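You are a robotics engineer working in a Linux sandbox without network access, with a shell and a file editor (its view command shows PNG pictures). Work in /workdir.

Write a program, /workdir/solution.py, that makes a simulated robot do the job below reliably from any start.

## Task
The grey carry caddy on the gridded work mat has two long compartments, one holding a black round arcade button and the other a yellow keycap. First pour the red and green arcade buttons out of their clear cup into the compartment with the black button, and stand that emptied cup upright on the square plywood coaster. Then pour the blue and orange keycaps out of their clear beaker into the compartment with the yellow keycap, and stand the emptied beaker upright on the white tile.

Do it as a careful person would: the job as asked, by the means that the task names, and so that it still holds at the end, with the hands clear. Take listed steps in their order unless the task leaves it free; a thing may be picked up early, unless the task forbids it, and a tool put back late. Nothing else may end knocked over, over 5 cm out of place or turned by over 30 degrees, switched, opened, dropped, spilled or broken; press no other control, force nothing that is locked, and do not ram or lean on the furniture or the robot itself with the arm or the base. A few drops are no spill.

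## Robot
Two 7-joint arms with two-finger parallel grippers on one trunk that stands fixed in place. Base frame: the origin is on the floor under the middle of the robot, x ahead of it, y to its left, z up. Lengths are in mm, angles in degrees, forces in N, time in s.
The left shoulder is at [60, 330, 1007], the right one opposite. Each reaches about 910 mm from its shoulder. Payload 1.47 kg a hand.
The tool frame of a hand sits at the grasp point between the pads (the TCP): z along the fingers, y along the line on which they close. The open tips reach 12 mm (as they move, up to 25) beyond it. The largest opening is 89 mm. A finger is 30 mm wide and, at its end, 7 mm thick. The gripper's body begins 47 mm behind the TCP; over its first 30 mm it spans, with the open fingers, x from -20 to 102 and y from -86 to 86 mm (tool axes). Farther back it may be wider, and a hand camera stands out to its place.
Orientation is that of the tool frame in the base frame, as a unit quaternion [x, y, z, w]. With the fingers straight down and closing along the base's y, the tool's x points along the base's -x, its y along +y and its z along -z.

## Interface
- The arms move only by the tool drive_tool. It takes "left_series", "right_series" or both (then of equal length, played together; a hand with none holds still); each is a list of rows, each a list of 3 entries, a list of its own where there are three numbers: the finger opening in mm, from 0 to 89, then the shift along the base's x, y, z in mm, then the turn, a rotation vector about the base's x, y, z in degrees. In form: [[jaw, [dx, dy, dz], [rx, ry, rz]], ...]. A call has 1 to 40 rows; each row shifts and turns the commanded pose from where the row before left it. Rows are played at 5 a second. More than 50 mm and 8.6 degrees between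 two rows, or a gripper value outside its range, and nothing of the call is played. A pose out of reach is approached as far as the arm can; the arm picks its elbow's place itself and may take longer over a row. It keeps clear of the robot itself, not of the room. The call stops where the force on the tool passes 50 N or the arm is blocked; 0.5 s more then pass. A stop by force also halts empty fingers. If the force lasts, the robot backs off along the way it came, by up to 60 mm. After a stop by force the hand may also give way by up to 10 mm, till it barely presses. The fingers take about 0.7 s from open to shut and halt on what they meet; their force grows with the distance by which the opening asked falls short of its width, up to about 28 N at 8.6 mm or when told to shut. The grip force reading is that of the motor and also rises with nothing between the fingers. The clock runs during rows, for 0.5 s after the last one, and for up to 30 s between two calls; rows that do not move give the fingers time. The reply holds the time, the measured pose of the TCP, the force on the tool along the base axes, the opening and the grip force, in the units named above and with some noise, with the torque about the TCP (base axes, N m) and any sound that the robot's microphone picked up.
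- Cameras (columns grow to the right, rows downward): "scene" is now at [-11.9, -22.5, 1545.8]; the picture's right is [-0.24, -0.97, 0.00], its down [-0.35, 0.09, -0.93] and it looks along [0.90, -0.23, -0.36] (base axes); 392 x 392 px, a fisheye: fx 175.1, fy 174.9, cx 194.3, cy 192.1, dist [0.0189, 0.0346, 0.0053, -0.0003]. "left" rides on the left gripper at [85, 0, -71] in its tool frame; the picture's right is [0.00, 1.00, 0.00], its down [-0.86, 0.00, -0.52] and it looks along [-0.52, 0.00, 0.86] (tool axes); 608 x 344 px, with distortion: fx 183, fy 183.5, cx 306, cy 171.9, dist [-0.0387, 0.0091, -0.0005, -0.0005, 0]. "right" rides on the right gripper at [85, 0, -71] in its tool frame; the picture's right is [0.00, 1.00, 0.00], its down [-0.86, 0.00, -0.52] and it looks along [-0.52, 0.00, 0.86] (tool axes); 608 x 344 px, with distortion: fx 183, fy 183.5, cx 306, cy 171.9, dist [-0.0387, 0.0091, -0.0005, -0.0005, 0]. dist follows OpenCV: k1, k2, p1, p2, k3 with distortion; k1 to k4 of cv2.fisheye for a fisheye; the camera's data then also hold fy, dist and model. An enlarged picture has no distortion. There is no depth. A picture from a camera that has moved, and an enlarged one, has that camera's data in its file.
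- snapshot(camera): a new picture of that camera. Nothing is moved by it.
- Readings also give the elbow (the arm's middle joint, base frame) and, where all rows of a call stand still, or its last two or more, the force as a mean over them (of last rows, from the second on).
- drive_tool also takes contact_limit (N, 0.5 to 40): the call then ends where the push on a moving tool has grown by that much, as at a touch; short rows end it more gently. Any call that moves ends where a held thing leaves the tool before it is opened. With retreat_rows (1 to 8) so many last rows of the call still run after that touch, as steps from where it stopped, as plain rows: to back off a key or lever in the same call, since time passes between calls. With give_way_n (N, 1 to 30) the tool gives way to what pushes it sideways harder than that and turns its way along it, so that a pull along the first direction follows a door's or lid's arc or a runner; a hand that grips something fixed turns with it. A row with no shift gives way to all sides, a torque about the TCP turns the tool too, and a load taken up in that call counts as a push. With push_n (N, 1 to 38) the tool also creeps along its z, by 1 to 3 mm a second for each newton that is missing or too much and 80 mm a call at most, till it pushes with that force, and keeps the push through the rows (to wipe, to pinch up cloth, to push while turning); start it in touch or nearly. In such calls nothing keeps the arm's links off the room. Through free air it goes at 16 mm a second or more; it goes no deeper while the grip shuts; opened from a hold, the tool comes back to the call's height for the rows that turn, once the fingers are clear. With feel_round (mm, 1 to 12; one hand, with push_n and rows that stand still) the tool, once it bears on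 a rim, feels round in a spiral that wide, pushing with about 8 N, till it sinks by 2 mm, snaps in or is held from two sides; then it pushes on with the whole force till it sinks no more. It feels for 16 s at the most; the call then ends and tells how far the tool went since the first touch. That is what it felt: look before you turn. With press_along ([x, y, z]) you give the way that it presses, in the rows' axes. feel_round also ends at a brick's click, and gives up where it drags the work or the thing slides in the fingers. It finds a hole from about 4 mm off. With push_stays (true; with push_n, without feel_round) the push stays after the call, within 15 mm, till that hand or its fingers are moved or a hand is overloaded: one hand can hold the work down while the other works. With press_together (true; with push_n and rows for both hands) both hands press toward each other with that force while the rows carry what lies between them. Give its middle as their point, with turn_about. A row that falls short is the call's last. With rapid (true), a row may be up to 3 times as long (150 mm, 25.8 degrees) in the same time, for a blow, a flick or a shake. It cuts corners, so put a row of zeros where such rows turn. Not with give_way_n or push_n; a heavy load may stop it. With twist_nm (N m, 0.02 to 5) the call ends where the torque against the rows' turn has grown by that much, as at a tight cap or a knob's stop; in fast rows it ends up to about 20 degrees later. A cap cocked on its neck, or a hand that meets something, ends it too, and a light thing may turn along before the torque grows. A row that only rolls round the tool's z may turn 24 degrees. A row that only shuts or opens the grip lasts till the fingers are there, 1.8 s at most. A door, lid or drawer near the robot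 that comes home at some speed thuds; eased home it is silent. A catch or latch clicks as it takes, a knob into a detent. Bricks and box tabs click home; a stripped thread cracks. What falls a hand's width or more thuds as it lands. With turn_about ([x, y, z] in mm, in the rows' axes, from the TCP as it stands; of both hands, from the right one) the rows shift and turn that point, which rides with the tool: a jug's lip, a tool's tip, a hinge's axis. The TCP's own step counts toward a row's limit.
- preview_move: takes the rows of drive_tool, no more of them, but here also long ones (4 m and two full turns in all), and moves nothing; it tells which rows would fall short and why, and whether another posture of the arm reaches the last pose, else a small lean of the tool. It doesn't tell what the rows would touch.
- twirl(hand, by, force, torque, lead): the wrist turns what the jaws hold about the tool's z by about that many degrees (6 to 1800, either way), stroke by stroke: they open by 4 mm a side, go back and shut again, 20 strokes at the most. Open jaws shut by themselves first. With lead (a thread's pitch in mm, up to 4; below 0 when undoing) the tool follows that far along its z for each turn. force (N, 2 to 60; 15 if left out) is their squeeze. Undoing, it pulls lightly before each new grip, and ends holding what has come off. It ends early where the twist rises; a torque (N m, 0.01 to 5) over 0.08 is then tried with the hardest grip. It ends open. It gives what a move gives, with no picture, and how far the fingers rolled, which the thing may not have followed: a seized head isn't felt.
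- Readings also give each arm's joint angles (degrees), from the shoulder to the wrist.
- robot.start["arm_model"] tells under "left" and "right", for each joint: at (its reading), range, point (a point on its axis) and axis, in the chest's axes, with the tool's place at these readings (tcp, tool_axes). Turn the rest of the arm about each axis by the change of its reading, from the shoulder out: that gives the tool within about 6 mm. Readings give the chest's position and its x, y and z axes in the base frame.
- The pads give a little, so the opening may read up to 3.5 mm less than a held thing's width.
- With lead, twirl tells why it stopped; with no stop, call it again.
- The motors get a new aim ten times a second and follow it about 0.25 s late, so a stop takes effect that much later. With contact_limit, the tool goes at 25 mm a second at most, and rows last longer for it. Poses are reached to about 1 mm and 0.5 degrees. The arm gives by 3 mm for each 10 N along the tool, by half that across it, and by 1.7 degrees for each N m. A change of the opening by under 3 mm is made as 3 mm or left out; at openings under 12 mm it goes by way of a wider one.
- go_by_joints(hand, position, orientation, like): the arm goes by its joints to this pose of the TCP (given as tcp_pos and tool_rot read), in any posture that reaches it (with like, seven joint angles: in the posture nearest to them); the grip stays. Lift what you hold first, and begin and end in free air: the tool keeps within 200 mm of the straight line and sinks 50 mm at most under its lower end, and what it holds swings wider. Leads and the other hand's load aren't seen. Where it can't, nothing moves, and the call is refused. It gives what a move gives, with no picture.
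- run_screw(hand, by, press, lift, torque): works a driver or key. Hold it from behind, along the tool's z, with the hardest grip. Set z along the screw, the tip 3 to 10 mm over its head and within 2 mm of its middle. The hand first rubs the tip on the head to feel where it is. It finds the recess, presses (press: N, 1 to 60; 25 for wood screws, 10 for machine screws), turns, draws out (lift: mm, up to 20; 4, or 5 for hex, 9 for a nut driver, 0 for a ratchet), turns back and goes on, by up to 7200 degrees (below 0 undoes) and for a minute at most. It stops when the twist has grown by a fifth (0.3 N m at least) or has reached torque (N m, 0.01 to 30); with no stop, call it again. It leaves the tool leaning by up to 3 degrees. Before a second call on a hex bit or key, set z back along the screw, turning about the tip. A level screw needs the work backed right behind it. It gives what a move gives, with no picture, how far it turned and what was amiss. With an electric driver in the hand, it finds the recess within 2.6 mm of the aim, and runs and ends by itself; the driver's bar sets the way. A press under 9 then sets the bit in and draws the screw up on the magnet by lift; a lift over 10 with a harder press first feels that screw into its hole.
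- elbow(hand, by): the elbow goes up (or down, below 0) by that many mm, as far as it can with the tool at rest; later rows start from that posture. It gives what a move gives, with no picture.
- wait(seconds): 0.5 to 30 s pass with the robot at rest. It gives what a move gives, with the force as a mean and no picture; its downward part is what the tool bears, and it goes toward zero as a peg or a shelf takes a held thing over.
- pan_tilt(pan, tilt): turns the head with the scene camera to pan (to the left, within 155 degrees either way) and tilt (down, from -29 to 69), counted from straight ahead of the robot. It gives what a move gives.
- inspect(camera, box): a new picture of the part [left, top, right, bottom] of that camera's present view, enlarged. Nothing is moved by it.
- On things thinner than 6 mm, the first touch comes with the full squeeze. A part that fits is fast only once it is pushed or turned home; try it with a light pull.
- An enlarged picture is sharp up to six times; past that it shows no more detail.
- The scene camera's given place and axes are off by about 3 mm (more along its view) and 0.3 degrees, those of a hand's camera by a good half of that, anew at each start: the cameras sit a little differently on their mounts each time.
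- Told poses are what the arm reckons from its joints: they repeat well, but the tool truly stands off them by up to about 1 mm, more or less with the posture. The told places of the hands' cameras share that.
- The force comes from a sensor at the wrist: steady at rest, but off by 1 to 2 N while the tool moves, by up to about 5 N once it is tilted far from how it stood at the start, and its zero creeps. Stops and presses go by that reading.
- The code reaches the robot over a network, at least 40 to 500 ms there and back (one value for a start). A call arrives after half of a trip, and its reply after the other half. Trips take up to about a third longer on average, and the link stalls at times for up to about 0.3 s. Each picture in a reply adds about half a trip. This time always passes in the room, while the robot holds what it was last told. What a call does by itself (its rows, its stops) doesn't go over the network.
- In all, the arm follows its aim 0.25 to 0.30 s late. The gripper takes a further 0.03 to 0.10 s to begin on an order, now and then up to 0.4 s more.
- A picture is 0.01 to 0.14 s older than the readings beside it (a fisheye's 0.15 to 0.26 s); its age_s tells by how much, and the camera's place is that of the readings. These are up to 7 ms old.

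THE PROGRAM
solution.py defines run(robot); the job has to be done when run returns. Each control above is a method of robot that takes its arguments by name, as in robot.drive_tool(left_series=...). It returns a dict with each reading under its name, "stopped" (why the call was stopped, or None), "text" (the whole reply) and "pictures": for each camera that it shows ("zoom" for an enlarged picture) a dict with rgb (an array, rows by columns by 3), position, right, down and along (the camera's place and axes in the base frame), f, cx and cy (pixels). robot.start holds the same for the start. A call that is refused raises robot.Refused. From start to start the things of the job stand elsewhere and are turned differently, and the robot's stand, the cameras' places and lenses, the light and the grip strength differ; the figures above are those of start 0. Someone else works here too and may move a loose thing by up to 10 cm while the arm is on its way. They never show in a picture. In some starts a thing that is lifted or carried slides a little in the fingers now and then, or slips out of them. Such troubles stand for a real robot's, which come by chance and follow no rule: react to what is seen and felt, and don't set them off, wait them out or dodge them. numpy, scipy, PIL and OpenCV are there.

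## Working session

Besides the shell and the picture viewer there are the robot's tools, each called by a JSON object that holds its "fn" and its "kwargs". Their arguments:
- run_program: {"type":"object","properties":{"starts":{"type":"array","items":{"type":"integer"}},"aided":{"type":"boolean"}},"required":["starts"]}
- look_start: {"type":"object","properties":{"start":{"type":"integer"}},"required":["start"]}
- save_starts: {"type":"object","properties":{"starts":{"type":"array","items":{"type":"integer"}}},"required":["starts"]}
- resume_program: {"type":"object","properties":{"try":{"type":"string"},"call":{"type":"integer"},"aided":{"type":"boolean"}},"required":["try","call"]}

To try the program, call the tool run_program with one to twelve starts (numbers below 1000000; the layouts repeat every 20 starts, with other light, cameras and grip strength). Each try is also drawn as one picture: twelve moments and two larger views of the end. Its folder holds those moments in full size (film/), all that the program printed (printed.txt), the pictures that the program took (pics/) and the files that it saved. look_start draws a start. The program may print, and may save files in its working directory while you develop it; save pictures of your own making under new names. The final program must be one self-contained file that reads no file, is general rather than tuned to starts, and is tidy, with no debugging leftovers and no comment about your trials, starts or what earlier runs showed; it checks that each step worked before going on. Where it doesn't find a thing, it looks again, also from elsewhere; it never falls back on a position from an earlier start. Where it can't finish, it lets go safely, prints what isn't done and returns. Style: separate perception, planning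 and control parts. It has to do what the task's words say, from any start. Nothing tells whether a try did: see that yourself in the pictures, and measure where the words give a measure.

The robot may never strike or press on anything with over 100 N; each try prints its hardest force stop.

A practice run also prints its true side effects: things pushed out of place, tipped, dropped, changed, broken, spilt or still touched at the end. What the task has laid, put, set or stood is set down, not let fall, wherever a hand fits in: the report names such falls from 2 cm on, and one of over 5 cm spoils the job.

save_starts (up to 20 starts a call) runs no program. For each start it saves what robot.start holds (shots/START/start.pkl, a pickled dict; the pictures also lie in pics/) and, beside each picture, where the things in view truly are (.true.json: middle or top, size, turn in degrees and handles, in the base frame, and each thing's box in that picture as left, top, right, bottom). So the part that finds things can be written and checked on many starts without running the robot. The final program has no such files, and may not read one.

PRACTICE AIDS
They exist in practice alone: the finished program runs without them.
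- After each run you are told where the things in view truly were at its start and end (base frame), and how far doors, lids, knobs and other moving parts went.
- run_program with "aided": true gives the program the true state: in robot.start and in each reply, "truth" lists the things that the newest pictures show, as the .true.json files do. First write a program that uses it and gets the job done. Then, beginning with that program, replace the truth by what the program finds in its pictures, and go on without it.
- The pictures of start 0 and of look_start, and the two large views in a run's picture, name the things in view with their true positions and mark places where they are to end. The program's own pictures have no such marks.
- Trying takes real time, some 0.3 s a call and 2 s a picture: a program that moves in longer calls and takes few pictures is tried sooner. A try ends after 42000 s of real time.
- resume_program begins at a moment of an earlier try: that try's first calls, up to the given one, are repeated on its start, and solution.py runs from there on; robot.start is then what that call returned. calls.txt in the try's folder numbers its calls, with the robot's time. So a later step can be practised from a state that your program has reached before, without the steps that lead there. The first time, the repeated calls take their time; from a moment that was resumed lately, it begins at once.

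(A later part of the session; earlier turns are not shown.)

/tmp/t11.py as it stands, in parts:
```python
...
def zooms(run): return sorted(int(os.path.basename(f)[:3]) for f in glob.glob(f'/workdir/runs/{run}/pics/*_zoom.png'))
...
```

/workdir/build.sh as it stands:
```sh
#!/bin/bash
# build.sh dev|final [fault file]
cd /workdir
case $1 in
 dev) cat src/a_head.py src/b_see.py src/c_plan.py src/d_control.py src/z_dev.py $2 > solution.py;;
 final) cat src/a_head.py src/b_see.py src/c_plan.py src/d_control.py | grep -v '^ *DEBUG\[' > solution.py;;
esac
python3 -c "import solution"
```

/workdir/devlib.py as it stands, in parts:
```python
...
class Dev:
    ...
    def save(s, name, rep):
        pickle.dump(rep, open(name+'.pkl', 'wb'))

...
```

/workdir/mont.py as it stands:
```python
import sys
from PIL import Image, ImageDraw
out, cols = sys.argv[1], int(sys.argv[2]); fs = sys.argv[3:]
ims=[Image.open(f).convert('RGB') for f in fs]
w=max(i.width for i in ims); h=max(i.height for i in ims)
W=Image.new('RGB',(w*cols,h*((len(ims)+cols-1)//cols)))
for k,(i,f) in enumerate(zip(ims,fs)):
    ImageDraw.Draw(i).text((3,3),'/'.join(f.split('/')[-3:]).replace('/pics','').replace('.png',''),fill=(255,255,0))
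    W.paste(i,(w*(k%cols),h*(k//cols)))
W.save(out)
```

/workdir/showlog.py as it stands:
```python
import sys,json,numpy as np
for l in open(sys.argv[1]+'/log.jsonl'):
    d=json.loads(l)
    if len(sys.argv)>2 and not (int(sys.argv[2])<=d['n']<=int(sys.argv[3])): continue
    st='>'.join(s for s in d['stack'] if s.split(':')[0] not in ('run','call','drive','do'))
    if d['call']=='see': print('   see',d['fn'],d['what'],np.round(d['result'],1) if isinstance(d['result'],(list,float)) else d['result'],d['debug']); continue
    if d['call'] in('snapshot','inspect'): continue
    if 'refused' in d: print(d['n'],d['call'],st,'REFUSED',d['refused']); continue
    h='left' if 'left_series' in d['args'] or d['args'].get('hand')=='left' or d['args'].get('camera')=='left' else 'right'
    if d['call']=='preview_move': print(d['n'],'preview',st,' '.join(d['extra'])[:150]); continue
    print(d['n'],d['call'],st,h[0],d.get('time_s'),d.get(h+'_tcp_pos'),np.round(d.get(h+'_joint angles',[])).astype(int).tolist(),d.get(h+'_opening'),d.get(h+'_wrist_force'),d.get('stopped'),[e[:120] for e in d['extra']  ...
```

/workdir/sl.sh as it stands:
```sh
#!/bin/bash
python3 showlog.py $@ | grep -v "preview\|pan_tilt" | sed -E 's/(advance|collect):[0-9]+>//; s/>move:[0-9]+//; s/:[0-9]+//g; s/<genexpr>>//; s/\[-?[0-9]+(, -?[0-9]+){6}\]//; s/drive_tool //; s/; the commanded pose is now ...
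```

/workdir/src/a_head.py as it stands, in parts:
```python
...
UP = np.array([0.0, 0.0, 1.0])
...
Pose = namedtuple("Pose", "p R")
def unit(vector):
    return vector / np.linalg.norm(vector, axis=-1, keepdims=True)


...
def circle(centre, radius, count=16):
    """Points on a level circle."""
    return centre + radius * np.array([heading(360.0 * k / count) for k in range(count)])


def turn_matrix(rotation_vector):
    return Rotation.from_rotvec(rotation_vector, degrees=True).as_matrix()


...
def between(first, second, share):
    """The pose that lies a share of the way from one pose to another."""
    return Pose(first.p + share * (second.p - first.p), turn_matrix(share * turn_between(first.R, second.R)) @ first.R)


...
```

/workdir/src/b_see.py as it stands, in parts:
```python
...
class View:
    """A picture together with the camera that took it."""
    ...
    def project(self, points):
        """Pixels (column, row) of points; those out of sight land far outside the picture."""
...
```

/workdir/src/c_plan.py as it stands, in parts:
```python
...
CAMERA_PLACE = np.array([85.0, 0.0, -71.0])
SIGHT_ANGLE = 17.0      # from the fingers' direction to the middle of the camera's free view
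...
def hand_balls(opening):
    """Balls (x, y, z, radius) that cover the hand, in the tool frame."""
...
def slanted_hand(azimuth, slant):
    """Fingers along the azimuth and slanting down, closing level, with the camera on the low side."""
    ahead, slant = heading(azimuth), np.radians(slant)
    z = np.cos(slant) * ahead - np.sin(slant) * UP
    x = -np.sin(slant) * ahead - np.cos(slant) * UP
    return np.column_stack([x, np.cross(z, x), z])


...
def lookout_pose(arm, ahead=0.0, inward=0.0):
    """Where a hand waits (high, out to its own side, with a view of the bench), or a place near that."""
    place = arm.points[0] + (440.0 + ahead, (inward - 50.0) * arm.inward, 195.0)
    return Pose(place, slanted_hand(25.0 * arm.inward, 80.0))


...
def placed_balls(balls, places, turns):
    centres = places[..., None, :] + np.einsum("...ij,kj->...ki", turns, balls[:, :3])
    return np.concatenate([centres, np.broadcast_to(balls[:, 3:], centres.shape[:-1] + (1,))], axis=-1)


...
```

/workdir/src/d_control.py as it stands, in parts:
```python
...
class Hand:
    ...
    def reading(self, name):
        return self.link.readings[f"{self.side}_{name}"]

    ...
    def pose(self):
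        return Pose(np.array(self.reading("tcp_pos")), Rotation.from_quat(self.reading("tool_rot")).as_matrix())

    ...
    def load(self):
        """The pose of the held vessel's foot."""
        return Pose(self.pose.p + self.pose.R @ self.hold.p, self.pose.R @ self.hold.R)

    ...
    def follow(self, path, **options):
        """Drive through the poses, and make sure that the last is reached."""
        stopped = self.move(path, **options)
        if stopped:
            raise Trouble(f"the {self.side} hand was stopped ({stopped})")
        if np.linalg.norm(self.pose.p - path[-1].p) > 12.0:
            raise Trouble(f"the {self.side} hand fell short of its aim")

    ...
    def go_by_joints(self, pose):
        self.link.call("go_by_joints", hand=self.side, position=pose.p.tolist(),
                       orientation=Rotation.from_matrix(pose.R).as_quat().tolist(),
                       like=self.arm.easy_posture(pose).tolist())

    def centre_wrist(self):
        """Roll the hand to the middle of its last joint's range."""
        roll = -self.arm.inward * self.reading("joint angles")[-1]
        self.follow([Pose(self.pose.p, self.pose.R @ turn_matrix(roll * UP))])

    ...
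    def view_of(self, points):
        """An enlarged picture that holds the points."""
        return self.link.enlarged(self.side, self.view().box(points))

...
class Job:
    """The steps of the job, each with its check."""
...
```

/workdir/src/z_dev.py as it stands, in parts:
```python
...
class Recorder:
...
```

```bash
cd /workdir; ./sl.sh runs/055_start142 30 201 | grep -v "wait \|>park\|close_views" | cut -c1-190 | head -70
```

```text
31 survey>locate_pad>search>overview r 193.7 [499.6, -380.0, 1202.1]  88.4 [0.3, 0.0, -0.7]
   see find_pad ['coaster'] None {'score': [0.12, 0.29, 0.17]}
35 survey>locate_pad>search>overview l 200.8 [619.2, 439.3, 1202.9]  88.7 [0.2, 0.0, -0.3]
38 survey>locate_pad>search>overview l 204.6 [501.5, 379.7, 1201.3]  88.7 [-0.2, 0.3, 0.0]
39 survey>locate_pad>search>overview r 207.1 [619.1, -439.7, 1203.2]  88.4 [0.2, 0.1, -0.3]
42 survey>locate_pad>search>overview r 210.7 [501.5, -379.8, 1200.4]  88.4 [0.5, 0.1, 0.0]
   see find_pad ['coaster'] [ 517. -636.  819.] {'score': [0.62, 0.34, 0.2]}
   see find_filled ['beaker'] [667.  69. 814.] {'score': [1.0, 0.4]}
   see find_pad ['tile'] [528.5  50.  821. ] {'score': [0.67, 0.7, 0.67, 0.7, 0.52]}
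   see piece_evidence [1, 'black'] 0.1 {}
   see piece_evidence [1, 'yellow'] 1.0 {}
   see piece_evidence [-1, 'black'] 0.4 {}
   see piece_evidence [-1, 'yellow'] 0.0 {}
   see find_black_side [] -1 {'score': -1.26}
44 pick_up>retrieve>find_loose>search_compartment>look_into>follow r 223.0 [547.2, -235.7, 1111.9]  88.4 [0.3, 0.2, -0.4]
51 pick_up>retrieve>find_loose>search_compartment>look_into>follow r 234.6 [626.8, -250.8, 1123.9]  88.4 [0.4, 0.2, 0.0]
   see find_in_compartment ['cup', -1] [ 599. -243.  903.] {'ends': [0.28, 0.59], 'parts': [[0.35, 0.32, 0.17, 0.37]], 'both': [0.3, 0.29, 0.27, 0.28, 0.25, 0.28], 'score': [1.0, 0.3], 'az':
57 pick_up>retrieve>rescue>centre_wrist>follow r 260.3 [500.8, -380.0, 1202.1]  88.4 [0.5, -0.2, 0.2]
59 pick_up>retrieve>rescue>follow r 265.4 [597.7, -255.2, 1035.6]  88.4 [0.0, 0.2, 0.0]
60 pick_up>retrieve>rescue>feel_way>follow r 272.0 [599.8, -243.4, 885.9]  88.4 [0.3, -0.5, 0.4]
61 pick_up>retrieve>rescue>grip>set_jaw r 273.6 [601.2, -243.4, 888.8]  66.6 [0.1, -1.5, 2.9]
62 pick_up>retrieve>rescue>follow r 277.4 [598.9, -255.2, 1032.2]  63.6 [0.3, 0.0, -0.3]
64 pick_up>retrieve>rescue>withdraw>put_back>follow r 286.6 [646.1, -492.0, 898.7]  62.9 [-0.4, 0.3, -0.2]
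65 pick_up>retrieve>rescue>withdraw>put_back>set_down r 291.8 [647.0, -491.8, 858.2]  62.9 [-0.4, 0.2, 0.8] stopped in row 23 (right hand): the force on the tool changed by as much as was as
66 pick_up>retrieve>rescue>withdraw>put_back>set_down>let_go>set_jaw r 293.2 [647.0, -491.9, 858.3]  88.7 [-0.4, 0.3, 0.0]
67 pick_up>retrieve>rescue>withdraw>put_back>set_down>let_go r 295.2 [624.0, -580.6, 870.0]  88.7 [-0.5, 0.5, -0.4] None ['right hand out of reach, approached as far as the arm can: row 7 (r
   see find_on_end ['cup'] None {'ends': [0.18, 0.16]}
   see find_lying ['cup'] [ 639.2 -503.3  844. ] {'parts': [[0.64, 0.58, 0.24, 0.41]], 'both': [0.14, 0.44, 0.37, 0.15, 0.25, 0.23], 'score': [1.0, 0.44], 'az': [78.0, -0.0]}
   see find_lying ['cup'] [ 639.2 -503.3  844. ] {'parts': [[0.64, 0.59, 0.24, 0.39]], 'both': [0.14, 0.43, 0.35, 0.12, 0.24, 0.22], 'score': [1.0, 0.43], 'az': [78.0, -0.0]}
112 pick_up>retrieve>rescue>centre_wrist>follow r 394.4 [500.3, -380.0, 1202.3]  88.7 [-0.1, 0.3, -0.2]
114 pick_up>retrieve>rescue>follow r 401.0 [649.2, -456.8, 960.7]  88.7 [-0.5, 0.1, 0.1]
115 pick_up>retrieve>rescue>feel_way>follow r 405.8 [651.9, -445.8, 855.0]  88.7 [-0.2, 0.4, 0.0]
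116 pick_up>retrieve>rescue>grip>set_jaw r 407.4 [651.9, -445.7, 855.4]  73.1 [0.1, 0.4, 0.4]
117 pick_up>retrieve>rescue>follow r 409.4 [651.3, -446.0, 916.1]  73.1 [0.0, 0.4, -0.5]
119 pick_up>retrieve>rescue>withdraw>put_back>follow r 413.8 [649.3, -471.6, 942.9]  73.1 [-0.3, 0.3, -0.9]
121 pick_up>retrieve>rescue>withdraw>put_back>follow r 417.2 [649.0, -471.1, 918.1]  73.1 [-0.7, 0.2, -1.0]
122 pick_up>retrieve>rescue>withdraw>put_back>set_down r 423.0 [649.2, -471.0, 871.7]  73.1 [-0.4, 0.2, -0.2] stopped in row 26 (right hand): the force on the tool changed by as much as was 
123 pick_up>retrieve>rescue>withdraw>put_back>set_down>let_go>set_jaw r 424.4 [649.2, -470.9, 871.7]  88.7 [-0.5, 0.3, -0.4]
124 pick_up>retrieve>rescue>withdraw>put_back>set_down>let_go r 426.6 [577.7, -548.1, 871.4]  88.7 [-0.8, 0.6, -0.7]
   see find_on_end ['cup'] [ 653. -467.  814.] {'ends': [0.56, 0.2]}
150 pick_up>approach>follow r 468.6 [582.6, -501.6, 952.4]  88.7 [-0.5, 0.1, -0.6]
   see find_standing ['cup'] [ 650. -468.  814.] {'score': [1.0, 0.54], 'each': [0.5400000214576721]}
153 pick_up>approach>feel_way>follow r 473.4 [611.8, -488.2, 916.6]  88.7 [-0.6, 0.2, -0.2]
   see find_standing ['cup'] [ 648. -469.  814.] {'score': [1.0, 0.5], 'each': [0.5]}
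156 pick_up>approach>feel_way>follow r 477.4 [643.9, -470.3, 878.3]  88.7 [-0.7, 0.1, -0.5]
   see find_standing ['cup'] [ 649. -468.  814.] {'score': [1.0, 0.41], 'each': [0.4099999964237213]}
159 pick_up>grip>set_jaw r 480.2 [643.6, -470.5, 878.6]  73.4 [-0.4, -0.2, 0.3]
160 pick_up>follow r 481.8 [644.2, -470.3, 918.7]  73.4 [-0.4, 0.0, -1.0]
   see find_hold ['cup'] [42.7  0.  48.2] {'score': 0.52, 'change': [1.0, 0.0, -1.0, -1.0]}
164 stand>hover_over>follow r 489.1 [514.1, -635.4, 928.0]  72.8 [-0.2, -0.1, -0.5]
   see find_hold ['cup'] [40.9  0.  44.9] {'score': 0.48, 'change': [-3.0, 0.0, -2.0, 2.0]}
   see find_pad ['coaster'] None {'score': [0.1]}
167 stand>hover_over>follow r 494.0 [465.3, -640.6, 977.8]  72.8 [-0.2, 0.1, -0.8]
   see find_hold ['cup'] [40.2  0.  46.7] {'score': 0.49, 'change': [-3.0, 0.0, -1.0, 1.0]}
   see find_pad ['coaster'] None {'score': [0.22]}
   see find_pad ['coaster'] None {'score': [0.11, 0.21]}
177 stand>hover_over>locate_pad>search>overview l 505.6 [499.7, 200.1, 1201.7]  88.7 [0.4, 0.2, -0.1]
180 stand>hover_over>locate_pad>search>overview l 508.8 [500.1, 380.7, 1202.1]  88.7 [0.8, 0.6, -0.2]
   see find_pad ['coaster'] None {'score': [0.13, 0.19]}
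184 stand>hover_over>locate_pad>search>overview l 514.7 [620.0, 440.0, 1203.3]  88.7 [0.2, 0.3, 0.7]
187 stand>hover_over>locate_pad>search>overview l 517.7 [499.9, 380.4, 1202.4]  88.7 [0.6, 0.6, -0.1]
   see find_pad ['coaster'] None {'score': [0.36, 0.14]}
191 stand>hover_over>locate_pad>search>overview l 523.4 [439.7, 530.8, 1202.2]  88.7 [0.6, 0.3, -0.4]
194 stand>hover_over>locate_pad>search>overview l 526.4 [500.4, 380.0, 1202.5]  88.7 [0.4, 0.7, -0.4]
   see find_pad ['coaster'] None {'score': [0.11, 0.24]}
196 give_up>withdraw>put_back>follow r 532.8 [646.8, -469.0, 919.8]  72.8 [-0.4, -0.1, -0.9]
197 give_up>withdraw>put_back>set_down r 538.3 [646.8, -469.7, 875.9]  72.8 [0.1, -0.2, -0.7] stopped in row 25 (right hand): the force on the tool changed by as much as was asked; the comma
198 give_up>withdraw>put_back>set_down>let_go>set_jaw r 539.7 [646.9, -469.7, 875.9]  88.7 [-0.5, -0.2, -0.6]
199 give_up>withdraw>put_back>set_down>let_go r 541.7 [574.6, -492.1, 948.5]  88.7 [-0.2, 0.3, -0.8]
```

```bash
cd /workdir; cat > src/fault_m.py <<'E'

# ---- photograph the right hand with the left camera
def run(robot):
    global REC
    REC = Recorder(robot)
    job = Job(REC); left, right = job.hands
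    try:
        for h in job.hands: h.go_by_joints(lookout_pose(h.arm))
        base = Pose(np.array([480.0, -170.0, 1090.0]), slanted_hand(0.0, 90.0))
        right.follow([Pose(base.p, right.pose.R)])
        right.centre_wrist()
        p = right.pose
        right.follow([Pose(p.p, slanted_hand(np.degrees(np.arctan2(-p.R[1, 0], -p.R[0, 0])), 90.0))])
        target = base.p + 150 * UP
        eye = target + np.array([0.0, 430.0, 10.0])
        sight = unit(target - eye); cos, sin = np.cos(np.radians(SIGHT_ANGLE)), np.sin(np.radians(SIGHT_ANGLE))
        ahead = -UP; ahead = unit(ahead - (ahead @ sight) * sight)
        for sgn in (1, -1):
            a = sgn * ahead
            x, z = -cos * a - sin * sight, cos * sight - sin * a
            turn = np.column_stack([x, np.cross(z, x), z])
            try:
                left.go_by_joints(Pose(eye - turn @ CAMERA_PLACE, turn)); break
            except Trouble as t: print(t)
        start = right.pose
        for az in (-135, -90, -45, 0, 45, 90, 135):
            right.follow([between(right.pose, Pose(start.p, turn_matrix(az * UP) @ start.R), 0.5), Pose(start.p, turn_matrix(az * UP) @ start.R)], turn_step=8.0)
            pts = np.vstack([circle(base.p - 30 * UP, 150.0), circle(base.p + 340 * UP, 150.0)])
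            left.view_of(pts)
            print(az, right.pose.p.tolist(), right.reading('tool_rot'), right.reading('joint angles'))
    except Trouble as t: print('gave up', t)
    finally: REC.log.close()
E
./build.sh dev src/fault_m.py
```

```text
(no output)
```

{"fn": "run_program", "kwargs": {"starts": [0]}}

```text
start 0: the program ran to its end; ended at 68 s after 34 calls; force stops 0; side effects: none; picture: runs/056_start0/film.png
truly, at the start (base frame, mm): empty measuring cup middle [766.0, -330.0, 856.0], turned -90.0 degrees; caddy top [811.0, -109.0, 817.0], turned 0.0 degrees; arcade button middle [766.0, -317.0, 827.0], turned -90.0 degrees; arcade button middle [766.0, -343.0, 827.0], turned -90.0 degrees; plywood coaster middle [645.0, -347.0, 815.0], turned -156.0 degrees; lab beaker middle [779.0, 210.0, 860.0], turned 0.0 degrees; caddy top [811.0, 8.0, 817.0], turned 0.0 degrees; transfer tile middle [727.0, 345.0, 816.0], turned 161.0 degrees
truly, at the end (base frame, mm): empty measuring cup middle [766.0, -330.0, 856.0], turned -90.0 degrees; caddy top [811.0, -109.0, 817.0], turned 0.0 degrees; arcade button middle [766.0, -317.0, 827.0], turned -90.0 degrees; arcade button middle [766.0, -343.0, 827.0], turned -90.0 degrees; plywood coaster middle [645.0, -347.0, 815.0], turned -156.0 degrees; lab beaker middle [779.0, 210.0, 860.0], turned 0.0 degrees; caddy top [811.0, 8.0, 817.0], turned 0.0 degrees; transfer tile middle [727.0, 345.0, 816.0], turned 161.0 degrees; carry caddy middle [811.0, -50.0, 918.0], turned 0.0 degrees
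-135 [479.9, -170.1, 1090.4] [-0.503, 0.864, 0.0, 0.002] [9.0, -5.9, 11.1, 103.2, 1.2, 82.4, 139.5]
-90 [479.4, -171.4, 1090.6] [0.793, -0.609, 0.003, -0.001] [10.7, -6.1, 9.4, 103.4, 0.8, 82.3, 95.0]
-45 [480.5, -170.3, 1090.5] [0.967, -0.255, 0.003, -0.003] [12.5, -5.9, 7.7, 103.3, 0.8, 82.1, 49.7]
0 [479.6, -170.6, 1090.5] [0.991, 0.137, 0.002, 0.001] [14.3, -5.8, 6.1, 103.1, 0.6, 82.5, 4.5]
45 [479.4, -170.7, 1090.5] [0.865, 0.502, -0.001, -0.002] [15.9, -5.6, 4.5, 102.9, 0.6, 82.9, -39.9]
90 [480.4, -170.8, 1090.8] [0.607, 0.795, -0.002, -0.002] [17.5, -5.3, 3.0, 102.4, 0.3, 83.2, -84.8]
135 [480.2, -170.9, 1090.3] [0.255, 0.967, 0.001, -0.004] [19.0, -5.3, 1.4, 102.5, 0.5, 83.1, -130.1]
```

```bash
cd /workdir; cat > /tmp/t18.py <<'E'
import sys; sys.path.insert(0,'/workdir'); sys.path.insert(0,'/tmp')
from t13 import *
run='056_start0'
L=[json.loads(l) for l in open(f'/workdir/runs/{run}/log.jsonl')]
ins=[d for d in L if d['call']=='inspect']
snaps=[d for d in L if d['call']=='wait']
ims=[]
for n,d in zip(zooms(run),snaps):
    v=View(load(f'/workdir/runs/{run}/pics/{n:03d}_zoom'))
    p=np.array(d['right_tcp_pos']); R=Rotation.from_quat(d['right_tool_rot']).as_matrix()
    S=2; im=Image.fromarray(np.clip(v.rgb,0,255).astype(np.uint8)).resize((v.rgb.shape[1]*S,v.rgb.shape[0]*S),Image.BICUBIC); dr=ImageDraw.Draw(im)
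    for b in placed_balls(hand_balls(89.),p,R):
        c=v.project(b[None,:3])[0]*S+S/2; r=b[3]*v.focal[0]/((b[:3]-v.eye)@v.axes[:,2])*S
        dr.ellipse((c[0]-r,c[1]-r,c[0]+r,c[1]+r),outline=(255,0,0))
    sight=unit((p-v.eye)*(1,1,0))
    c=v.project((p+150*UP)[None])[0]*S
    im=im.crop((c[0]-210,0,c[0]+210,im.height))
    ImageDraw.Draw(im).text((3,3),f'{n} sight in tool {np.round(sight@R,2)}',fill=(255,255,0))
    ims.append(im)
print(ims[0].size)
W=Image.new('RGB',(420*4,ims[0].height*2))
for k,i in enumerate(ims): W.paste(i,(420*(k%4),i.height*(k//4)))
W.save('/workdir/view/a.png')
E
python3 /tmp/t18.py
```

```text
(420, 692)
```

View /workdir/view/a.png

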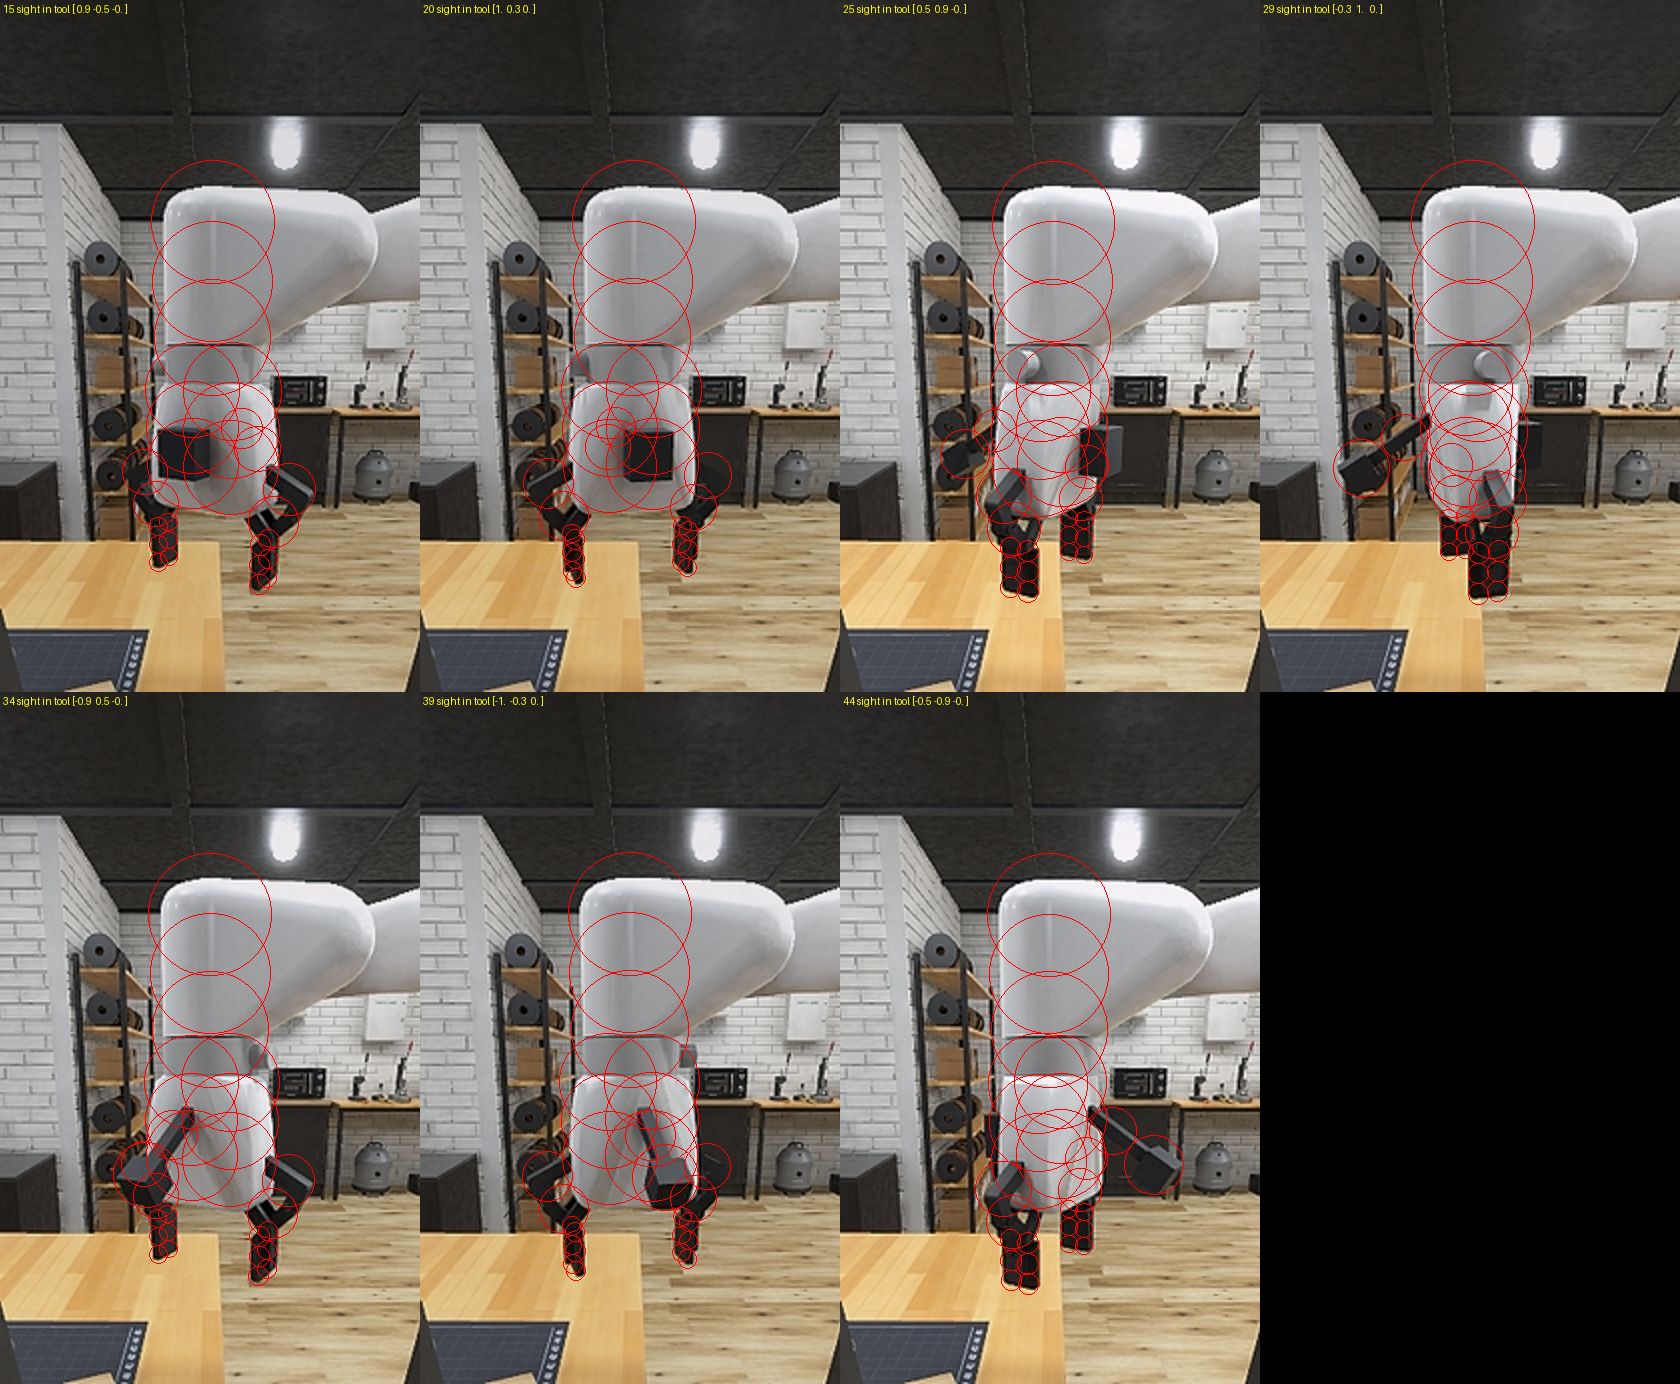

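```bash
cd /workdir; ls runs/055_start142/pics/*.png | tail -22 | tr '\n' ' '; f=($(ls runs/055_start142/pics/*.png | tail -14)); python3 mont.py view/a.png 3 $(ls runs/055_start142/pics/*.png | tail -14 | grep -v left)
cat > solution.py <<'E'
def run(robot):
    for k, v in robot.start.items():
        if k.startswith(('right', 'stopped', 'time')): print(k, v)
    print(robot.start['text'][:900])
    robot.pan_tilt(pan=0, tilt=45); robot.wait(seconds=0.5)
    robot.snapshot(camera='right'); robot.inspect(camera='scene', box=[150, 130, 270, 250])
E
```

```text
runs/055_start142/pics/244_right.png runs/055_start142/pics/245_zoom.png runs/055_start142/pics/249_right.png runs/055_start142/pics/250_zoom.png runs/055_start142/pics/254_right.png runs/055_start142/pics/255_zoom.png runs/055_start142/pics/260_right.png runs/055_start142/pics/261_zoom.png runs/055_start142/pics/267_right.png runs/055_start142/pics/270_right.png runs/055_start142/pics/274_right.png runs/055_start142/pics/278_right.png runs/055_start142/pics/282_right.png runs/055_start142/pics/285_right.png runs/055_start142/pics/288_zoom.png runs/055_start142/pics/289_left.png runs/055_start142/pics/293_zoom.png runs/055_start142/pics/296_left.png runs/055_start142/pics/300_zoom.png runs/055_start142/pics/303_left.png runs/055_start142/pics/307_zoom.png runs/055_start142/pics/310_left.png 
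```

View /workdir/view/a.png

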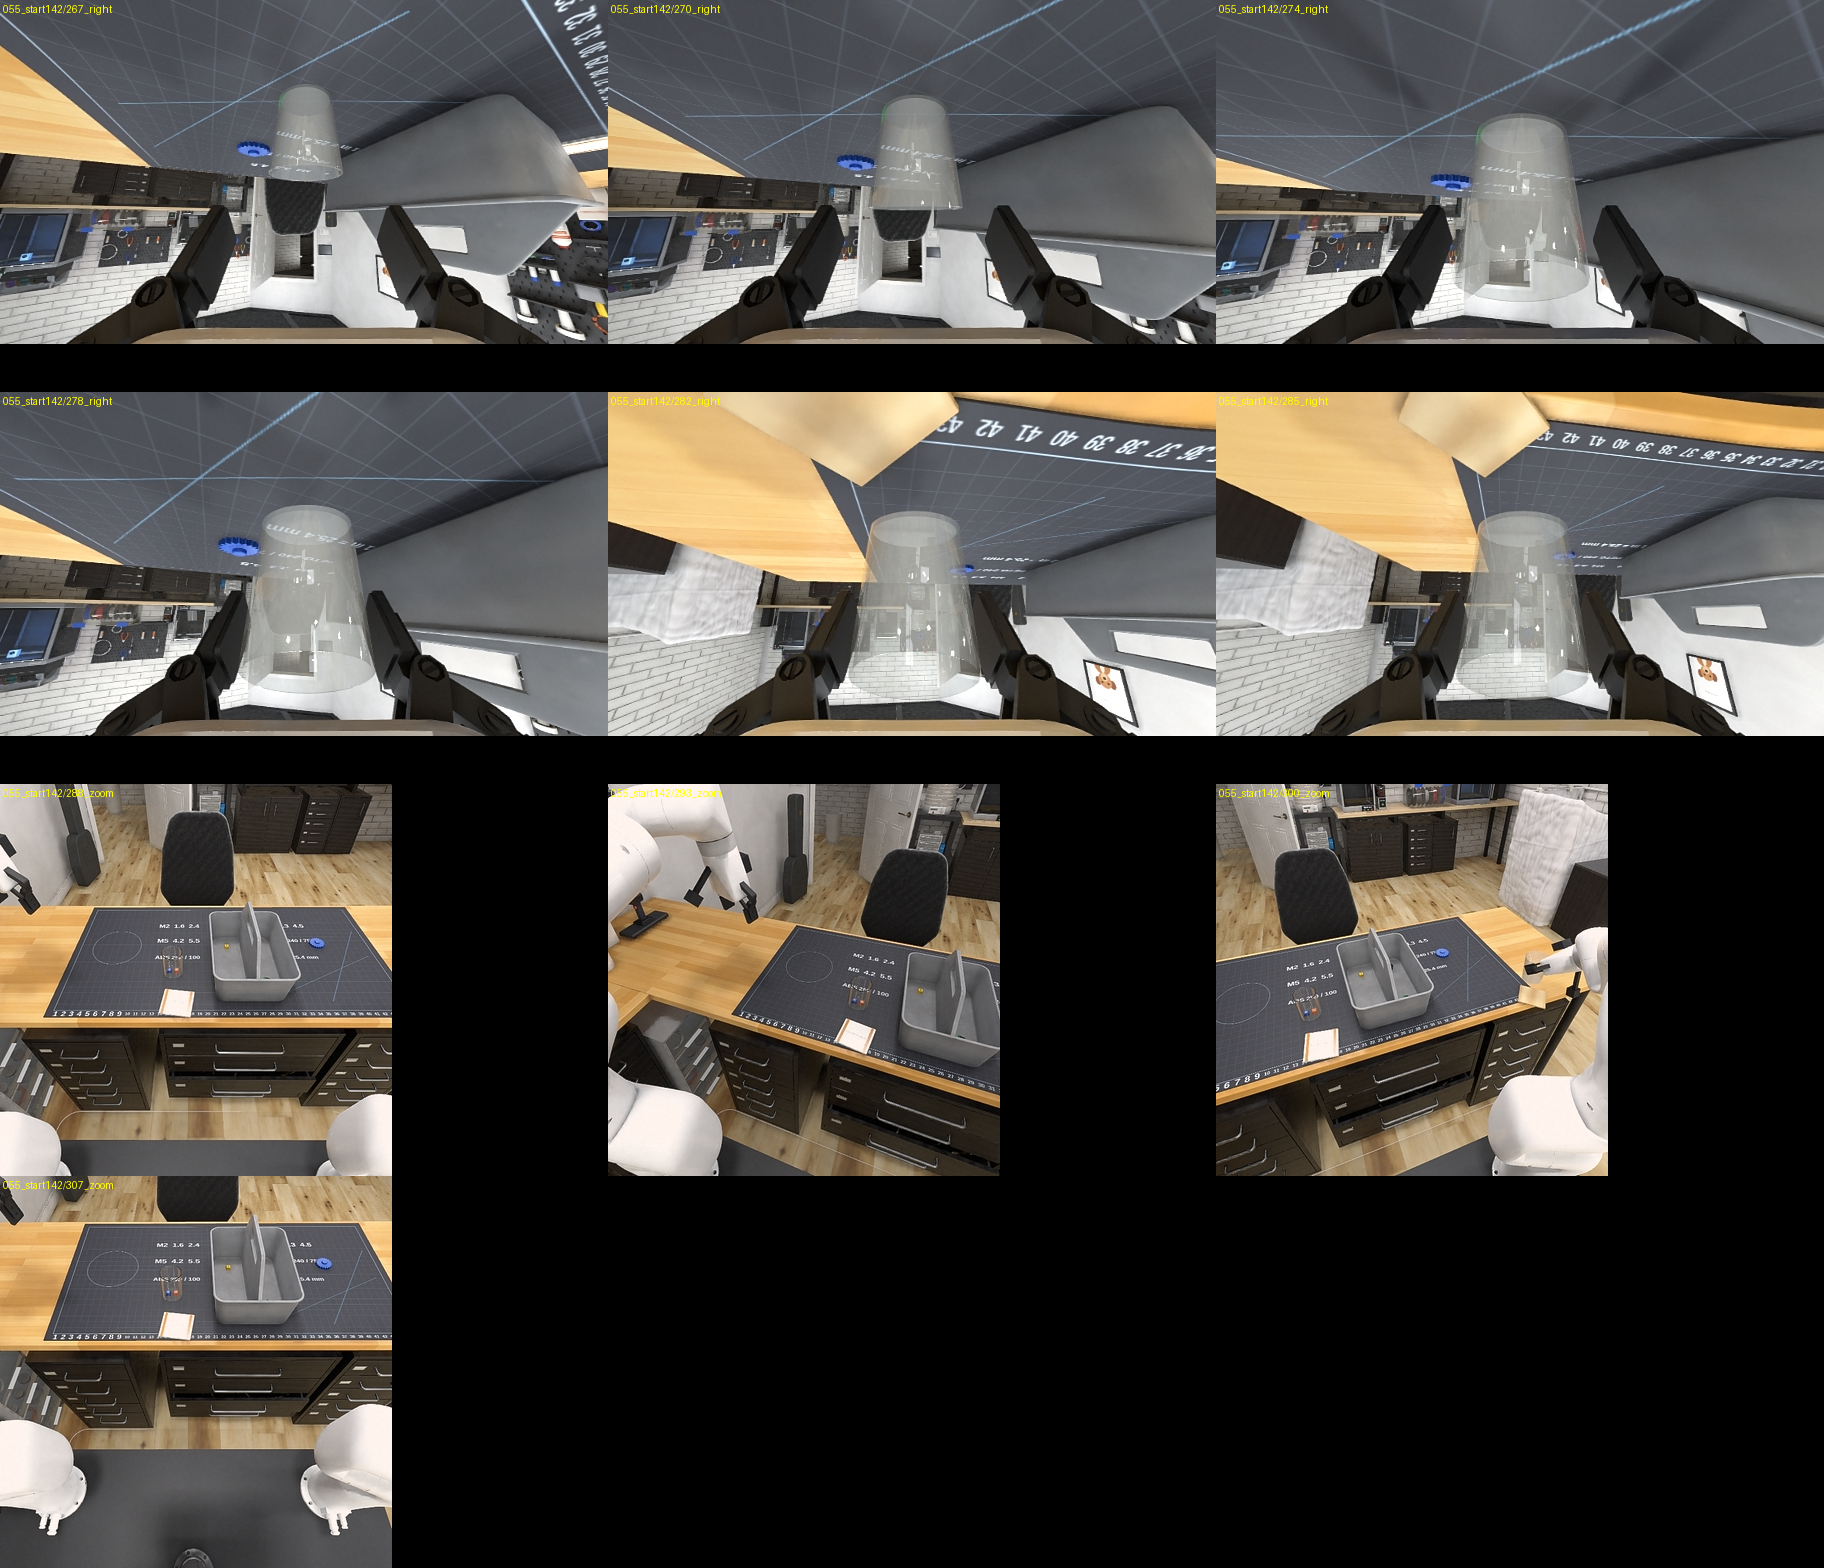

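{"fn": "resume_program", "kwargs": {"try": "053_start140", "call": 48}}

```text
start 140: the program ran to its end; ended at 122 s after 4 calls; force stops 0; side effects: measuring cup is still touched; picture: runs/057_start140/film.png
truly, at the start (base frame, mm): empty measuring cup middle [766.0, -330.0, 856.0], turned -90.0 degrees; caddy top [811.0, -109.0, 817.0], turned 0.0 degrees; arcade button middle [766.0, -317.0, 827.0], turned -90.0 degrees; arcade button middle [766.0, -343.0, 827.0], turned -90.0 degrees; plywood coaster middle [645.0, -347.0, 815.0], turned -156.0 degrees; lab beaker middle [779.0, 210.0, 860.0], turned 0.0 degrees; caddy top [811.0, 8.0, 817.0], turned 0.0 degrees; transfer tile middle [727.0, 345.0, 816.0], turned 161.0 degrees
truly, at the end (base frame, mm): empty measuring cup middle [765.0, -75.0, 956.0], turned 32.0 degrees; caddy top [801.0, -97.0, 817.0], turned -4.0 degrees; arcade button middle [681.0, -92.0, 827.0], turned -39.0 degrees; arcade button middle [867.0, -83.0, 827.0], turned -25.0 degrees; plywood coaster middle [645.0, -347.0, 815.0], turned -156.0 degrees; lab beaker middle [779.0, 210.0, 860.0], turned 0.0 degrees; caddy top [809.0, 20.0, 817.0], turned -4.0 degrees; transfer tile middle [727.0, 345.0, 816.0], turned 161.0 degrees; carry caddy middle [805.0, -38.0, 918.0], turned -4.0 degrees; arcade button middle [901.0, -103.0, 827.0], turned -94.0 degrees; keycap middle [909.0, 13.0, 822.0], turned -94.0 degrees; gridded work mat middle [896.0, 15.0, 811.0], turned -90.0 degrees; printed gear middle [936.0, -350.0, 821.0], turned -90.0 degrees
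truly, parts that move: wide cabinet first drawer slides from 0 (shut) to 317 (open) mm: 0 at the start, 0 to 0 on the way, 0 at the end
stopped stopped in row 11 (right hand): the held thing left the tool; the commanded pose is now the measured one
time_s 118.6
right_tcp_pos [762.2, -119.9, 1001.9]
right_tool_rot [0.801, -0.169, 0.249, -0.517]
right_wrist_force [0.0, -0.8, -1.0]
right_torque [0.06, -0.06, 0.02]
right_opening 58.0
right_finger_force 0.2
right_joint angles [-23.9, 36.6, 44.3, 93.5, 77.5, 23.4, -39.4]
right_elbow [261.8, -380.0, 1219.9]
right joints allow a turn about the tool's z of [210.0, -230.0]
stopped in row 11 (right hand) the held thing left the tool; the commanded pose is now the measured one
time_s: 118.6
left_tcp_pos: [499.9, 380.4, 1202.2]
left_tool_rot: [0.214, 0.973, -0.02, 0.085]
left_wrist_force: [0.4, 0.2, -0.5]
left_torque: [-0.02, 0.05, -0.02]
left_opening: 88.7
left_finger_force: 0.1
left_joint angles: [-9.6, -9.1, -0.1, 90.2, 5.7, 90.6, 146.0]
left_elbow: [64.8, 331.0, 1305.0]
right_tcp_pos: [762.2, -119.9, 1001.9]
right_tool_rot: [0.801, -0.169, 0.249, -0.517]
right_wrist_force: [0.0, -0.8, -1.0]
right_torque: [0.06, -0.06, 0.02]
right_opening: 58.0
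right_finger_force: 0.2
right_joint angles: [-23.9, 36.6, 44.3, 93.5, 77.5, 23.4, -39.4]
right_elbow: [261.8, -380.0, 1219.9]
right joints allow a turn about the tool's z of: [210.0, -230.0]
chest position: [-0.2, -0.2, 1007.0]
chest axes: [[1.0, 0.0, 0.0], [0.0, 1.0, 0.0], [0.0, 0.0, 1.0]]
head pan, tilt: [0.0, 44.9]
stopped in row 11 (right hand): the held thing left the tool; the commanded pose is now the measured
```

```bash
cd /workdir; cat solution.py; ls runs/057_start140/pics | tail -8
```

```text
def run(robot):
    for k, v in robot.start.items():
        if k.startswith(('right', 'stopped', 'time')): print(k, v)
    print(robot.start['text'][:900])
    robot.pan_tilt(pan=0, tilt=45); robot.wait(seconds=0.5)
    robot.snapshot(camera='right'); robot.inspect(camera='scene', box=[150, 130, 270, 250])
067_right.json
067_right.png
068_zoom.json
068_zoom.png
```

{"fn": "resume_program", "kwargs": {"try": "053_start140", "call": 47}}

```text
start 140: the program ran to its end; ended at 119 s after 4 calls; force stops 0; side effects: measuring cup tipped; measuring cup is still touched; picture: runs/058_start140/film.png
truly, at the start (base frame, mm): empty measuring cup middle [766.0, -330.0, 856.0], turned -90.0 degrees; caddy top [811.0, -109.0, 817.0], turned 0.0 degrees; arcade button middle [766.0, -317.0, 827.0], turned -90.0 degrees; arcade button middle [766.0, -343.0, 827.0], turned -90.0 degrees; plywood coaster middle [645.0, -347.0, 815.0], turned -156.0 degrees; lab beaker middle [779.0, 210.0, 860.0], turned 0.0 degrees; caddy top [811.0, 8.0, 817.0], turned 0.0 degrees; transfer tile middle [727.0, 345.0, 816.0], turned 161.0 degrees
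truly, at the end (base frame, mm): empty measuring cup middle [756.0, -119.0, 1003.0], turned 151.0 degrees; caddy top [811.0, -109.0, 817.0], turned 0.0 degrees; arcade button middle [690.0, -111.0, 827.0], turned -35.0 degrees; arcade button middle [876.0, -90.0, 827.0], turned -21.0 degrees; plywood coaster middle [645.0, -347.0, 815.0], turned -156.0 degrees; lab beaker middle [779.0, 210.0, 860.0], turned 0.0 degrees; caddy top [811.0, 8.0, 817.0], turned 0.0 degrees; transfer tile middle [727.0, 345.0, 816.0], turned 161.0 degrees; carry caddy middle [811.0, -50.0, 918.0], turned 0.0 degrees; arcade button middle [911.0, -109.0, 827.0], turned -90.0 degrees; keycap middle [911.0, 8.0, 822.0], turned -90.0 degrees; gridded work mat middle [896.0, 15.0, 811.0], turned -90.0 degrees; printed gear middle [936.0, -350.0, 821.0], turned -90.0 degrees
truly, parts that move: wide cabinet first drawer slides from 0 (shut) to 317 (open) mm: 0 at the start, 0 to 0 on the way, 0 at the end
stopped None
time_s 115.7
right_tcp_pos [736.2, -124.0, 993.2]
right_tool_rot [0.722, 0.034, 0.594, -0.353]
right_wrist_force [0.0, -0.2, -0.9]
right_mean force [0.15, -0.18, -0.93]
right_torque [0.06, -0.06, 0.04]
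right_opening 74.3
right_finger_force 28.1
right_joint angles [-21.9, 29.5, 38.2, 107.8, 147.4, 37.2, -144.7]
right_elbow [239.0, -367.0, 1241.9]
time_s: 115.7
left_tcp_pos: [500.0, 380.4, 1202.2]
left_tool_rot: [0.214, 0.973, -0.02, 0.085]
left_wrist_force: [0.7, 0.2, -0.6]
left_mean force: [0.65, 0.2, -0.6]
left_torque: [-0.04, 0.09, -0.01]
left_opening: 88.7
left_finger_force: 0.0
left_joint angles: [-9.6, -9.1, -0.1, 90.2, 5.7, 90.6, 146.0]
left_elbow: [65.1, 331.1, 1305.0]
right_tcp_pos: [736.2, -124.0, 993.2]
right_tool_rot: [0.722, 0.034, 0.594, -0.353]
right_wrist_force: [0.0, -0.2, -0.9]
right_mean force: [0.15, -0.18, -0.93]
right_torque: [0.06, -0.06, 0.04]
right_opening: 74.3
right_finger_force: 28.1
right_joint angles: [-21.9, 29.5, 38.2, 107.8, 147.4, 37.2, -144.7]
right_elbow: [239.0, -367.0, 1241.9]
chest position: [-0.2, -0.2, 1007.0]
chest axes: [[1.0, 0.0, 0.0], [0.0, 1.0, 0.0], [0.0, 0.0, 1.0]]
head pan, tilt: [-0.1, 44.9]
```

```bash
cd /workdir; python3 mont.py view/a.png 2 $(ls runs/058_start140/pics/*_right.png | tail -1) $(ls runs/058_start140/pics/*_zoom.png | tail -1) runs/057_start140/pics/067_right.png runs/057_start140/pics/068_zoom.png runs/053_start140/pics/052_right.png; ./build.sh final; cp solution_final_v7.py.txt solution.py
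```

```text
(no output)
```

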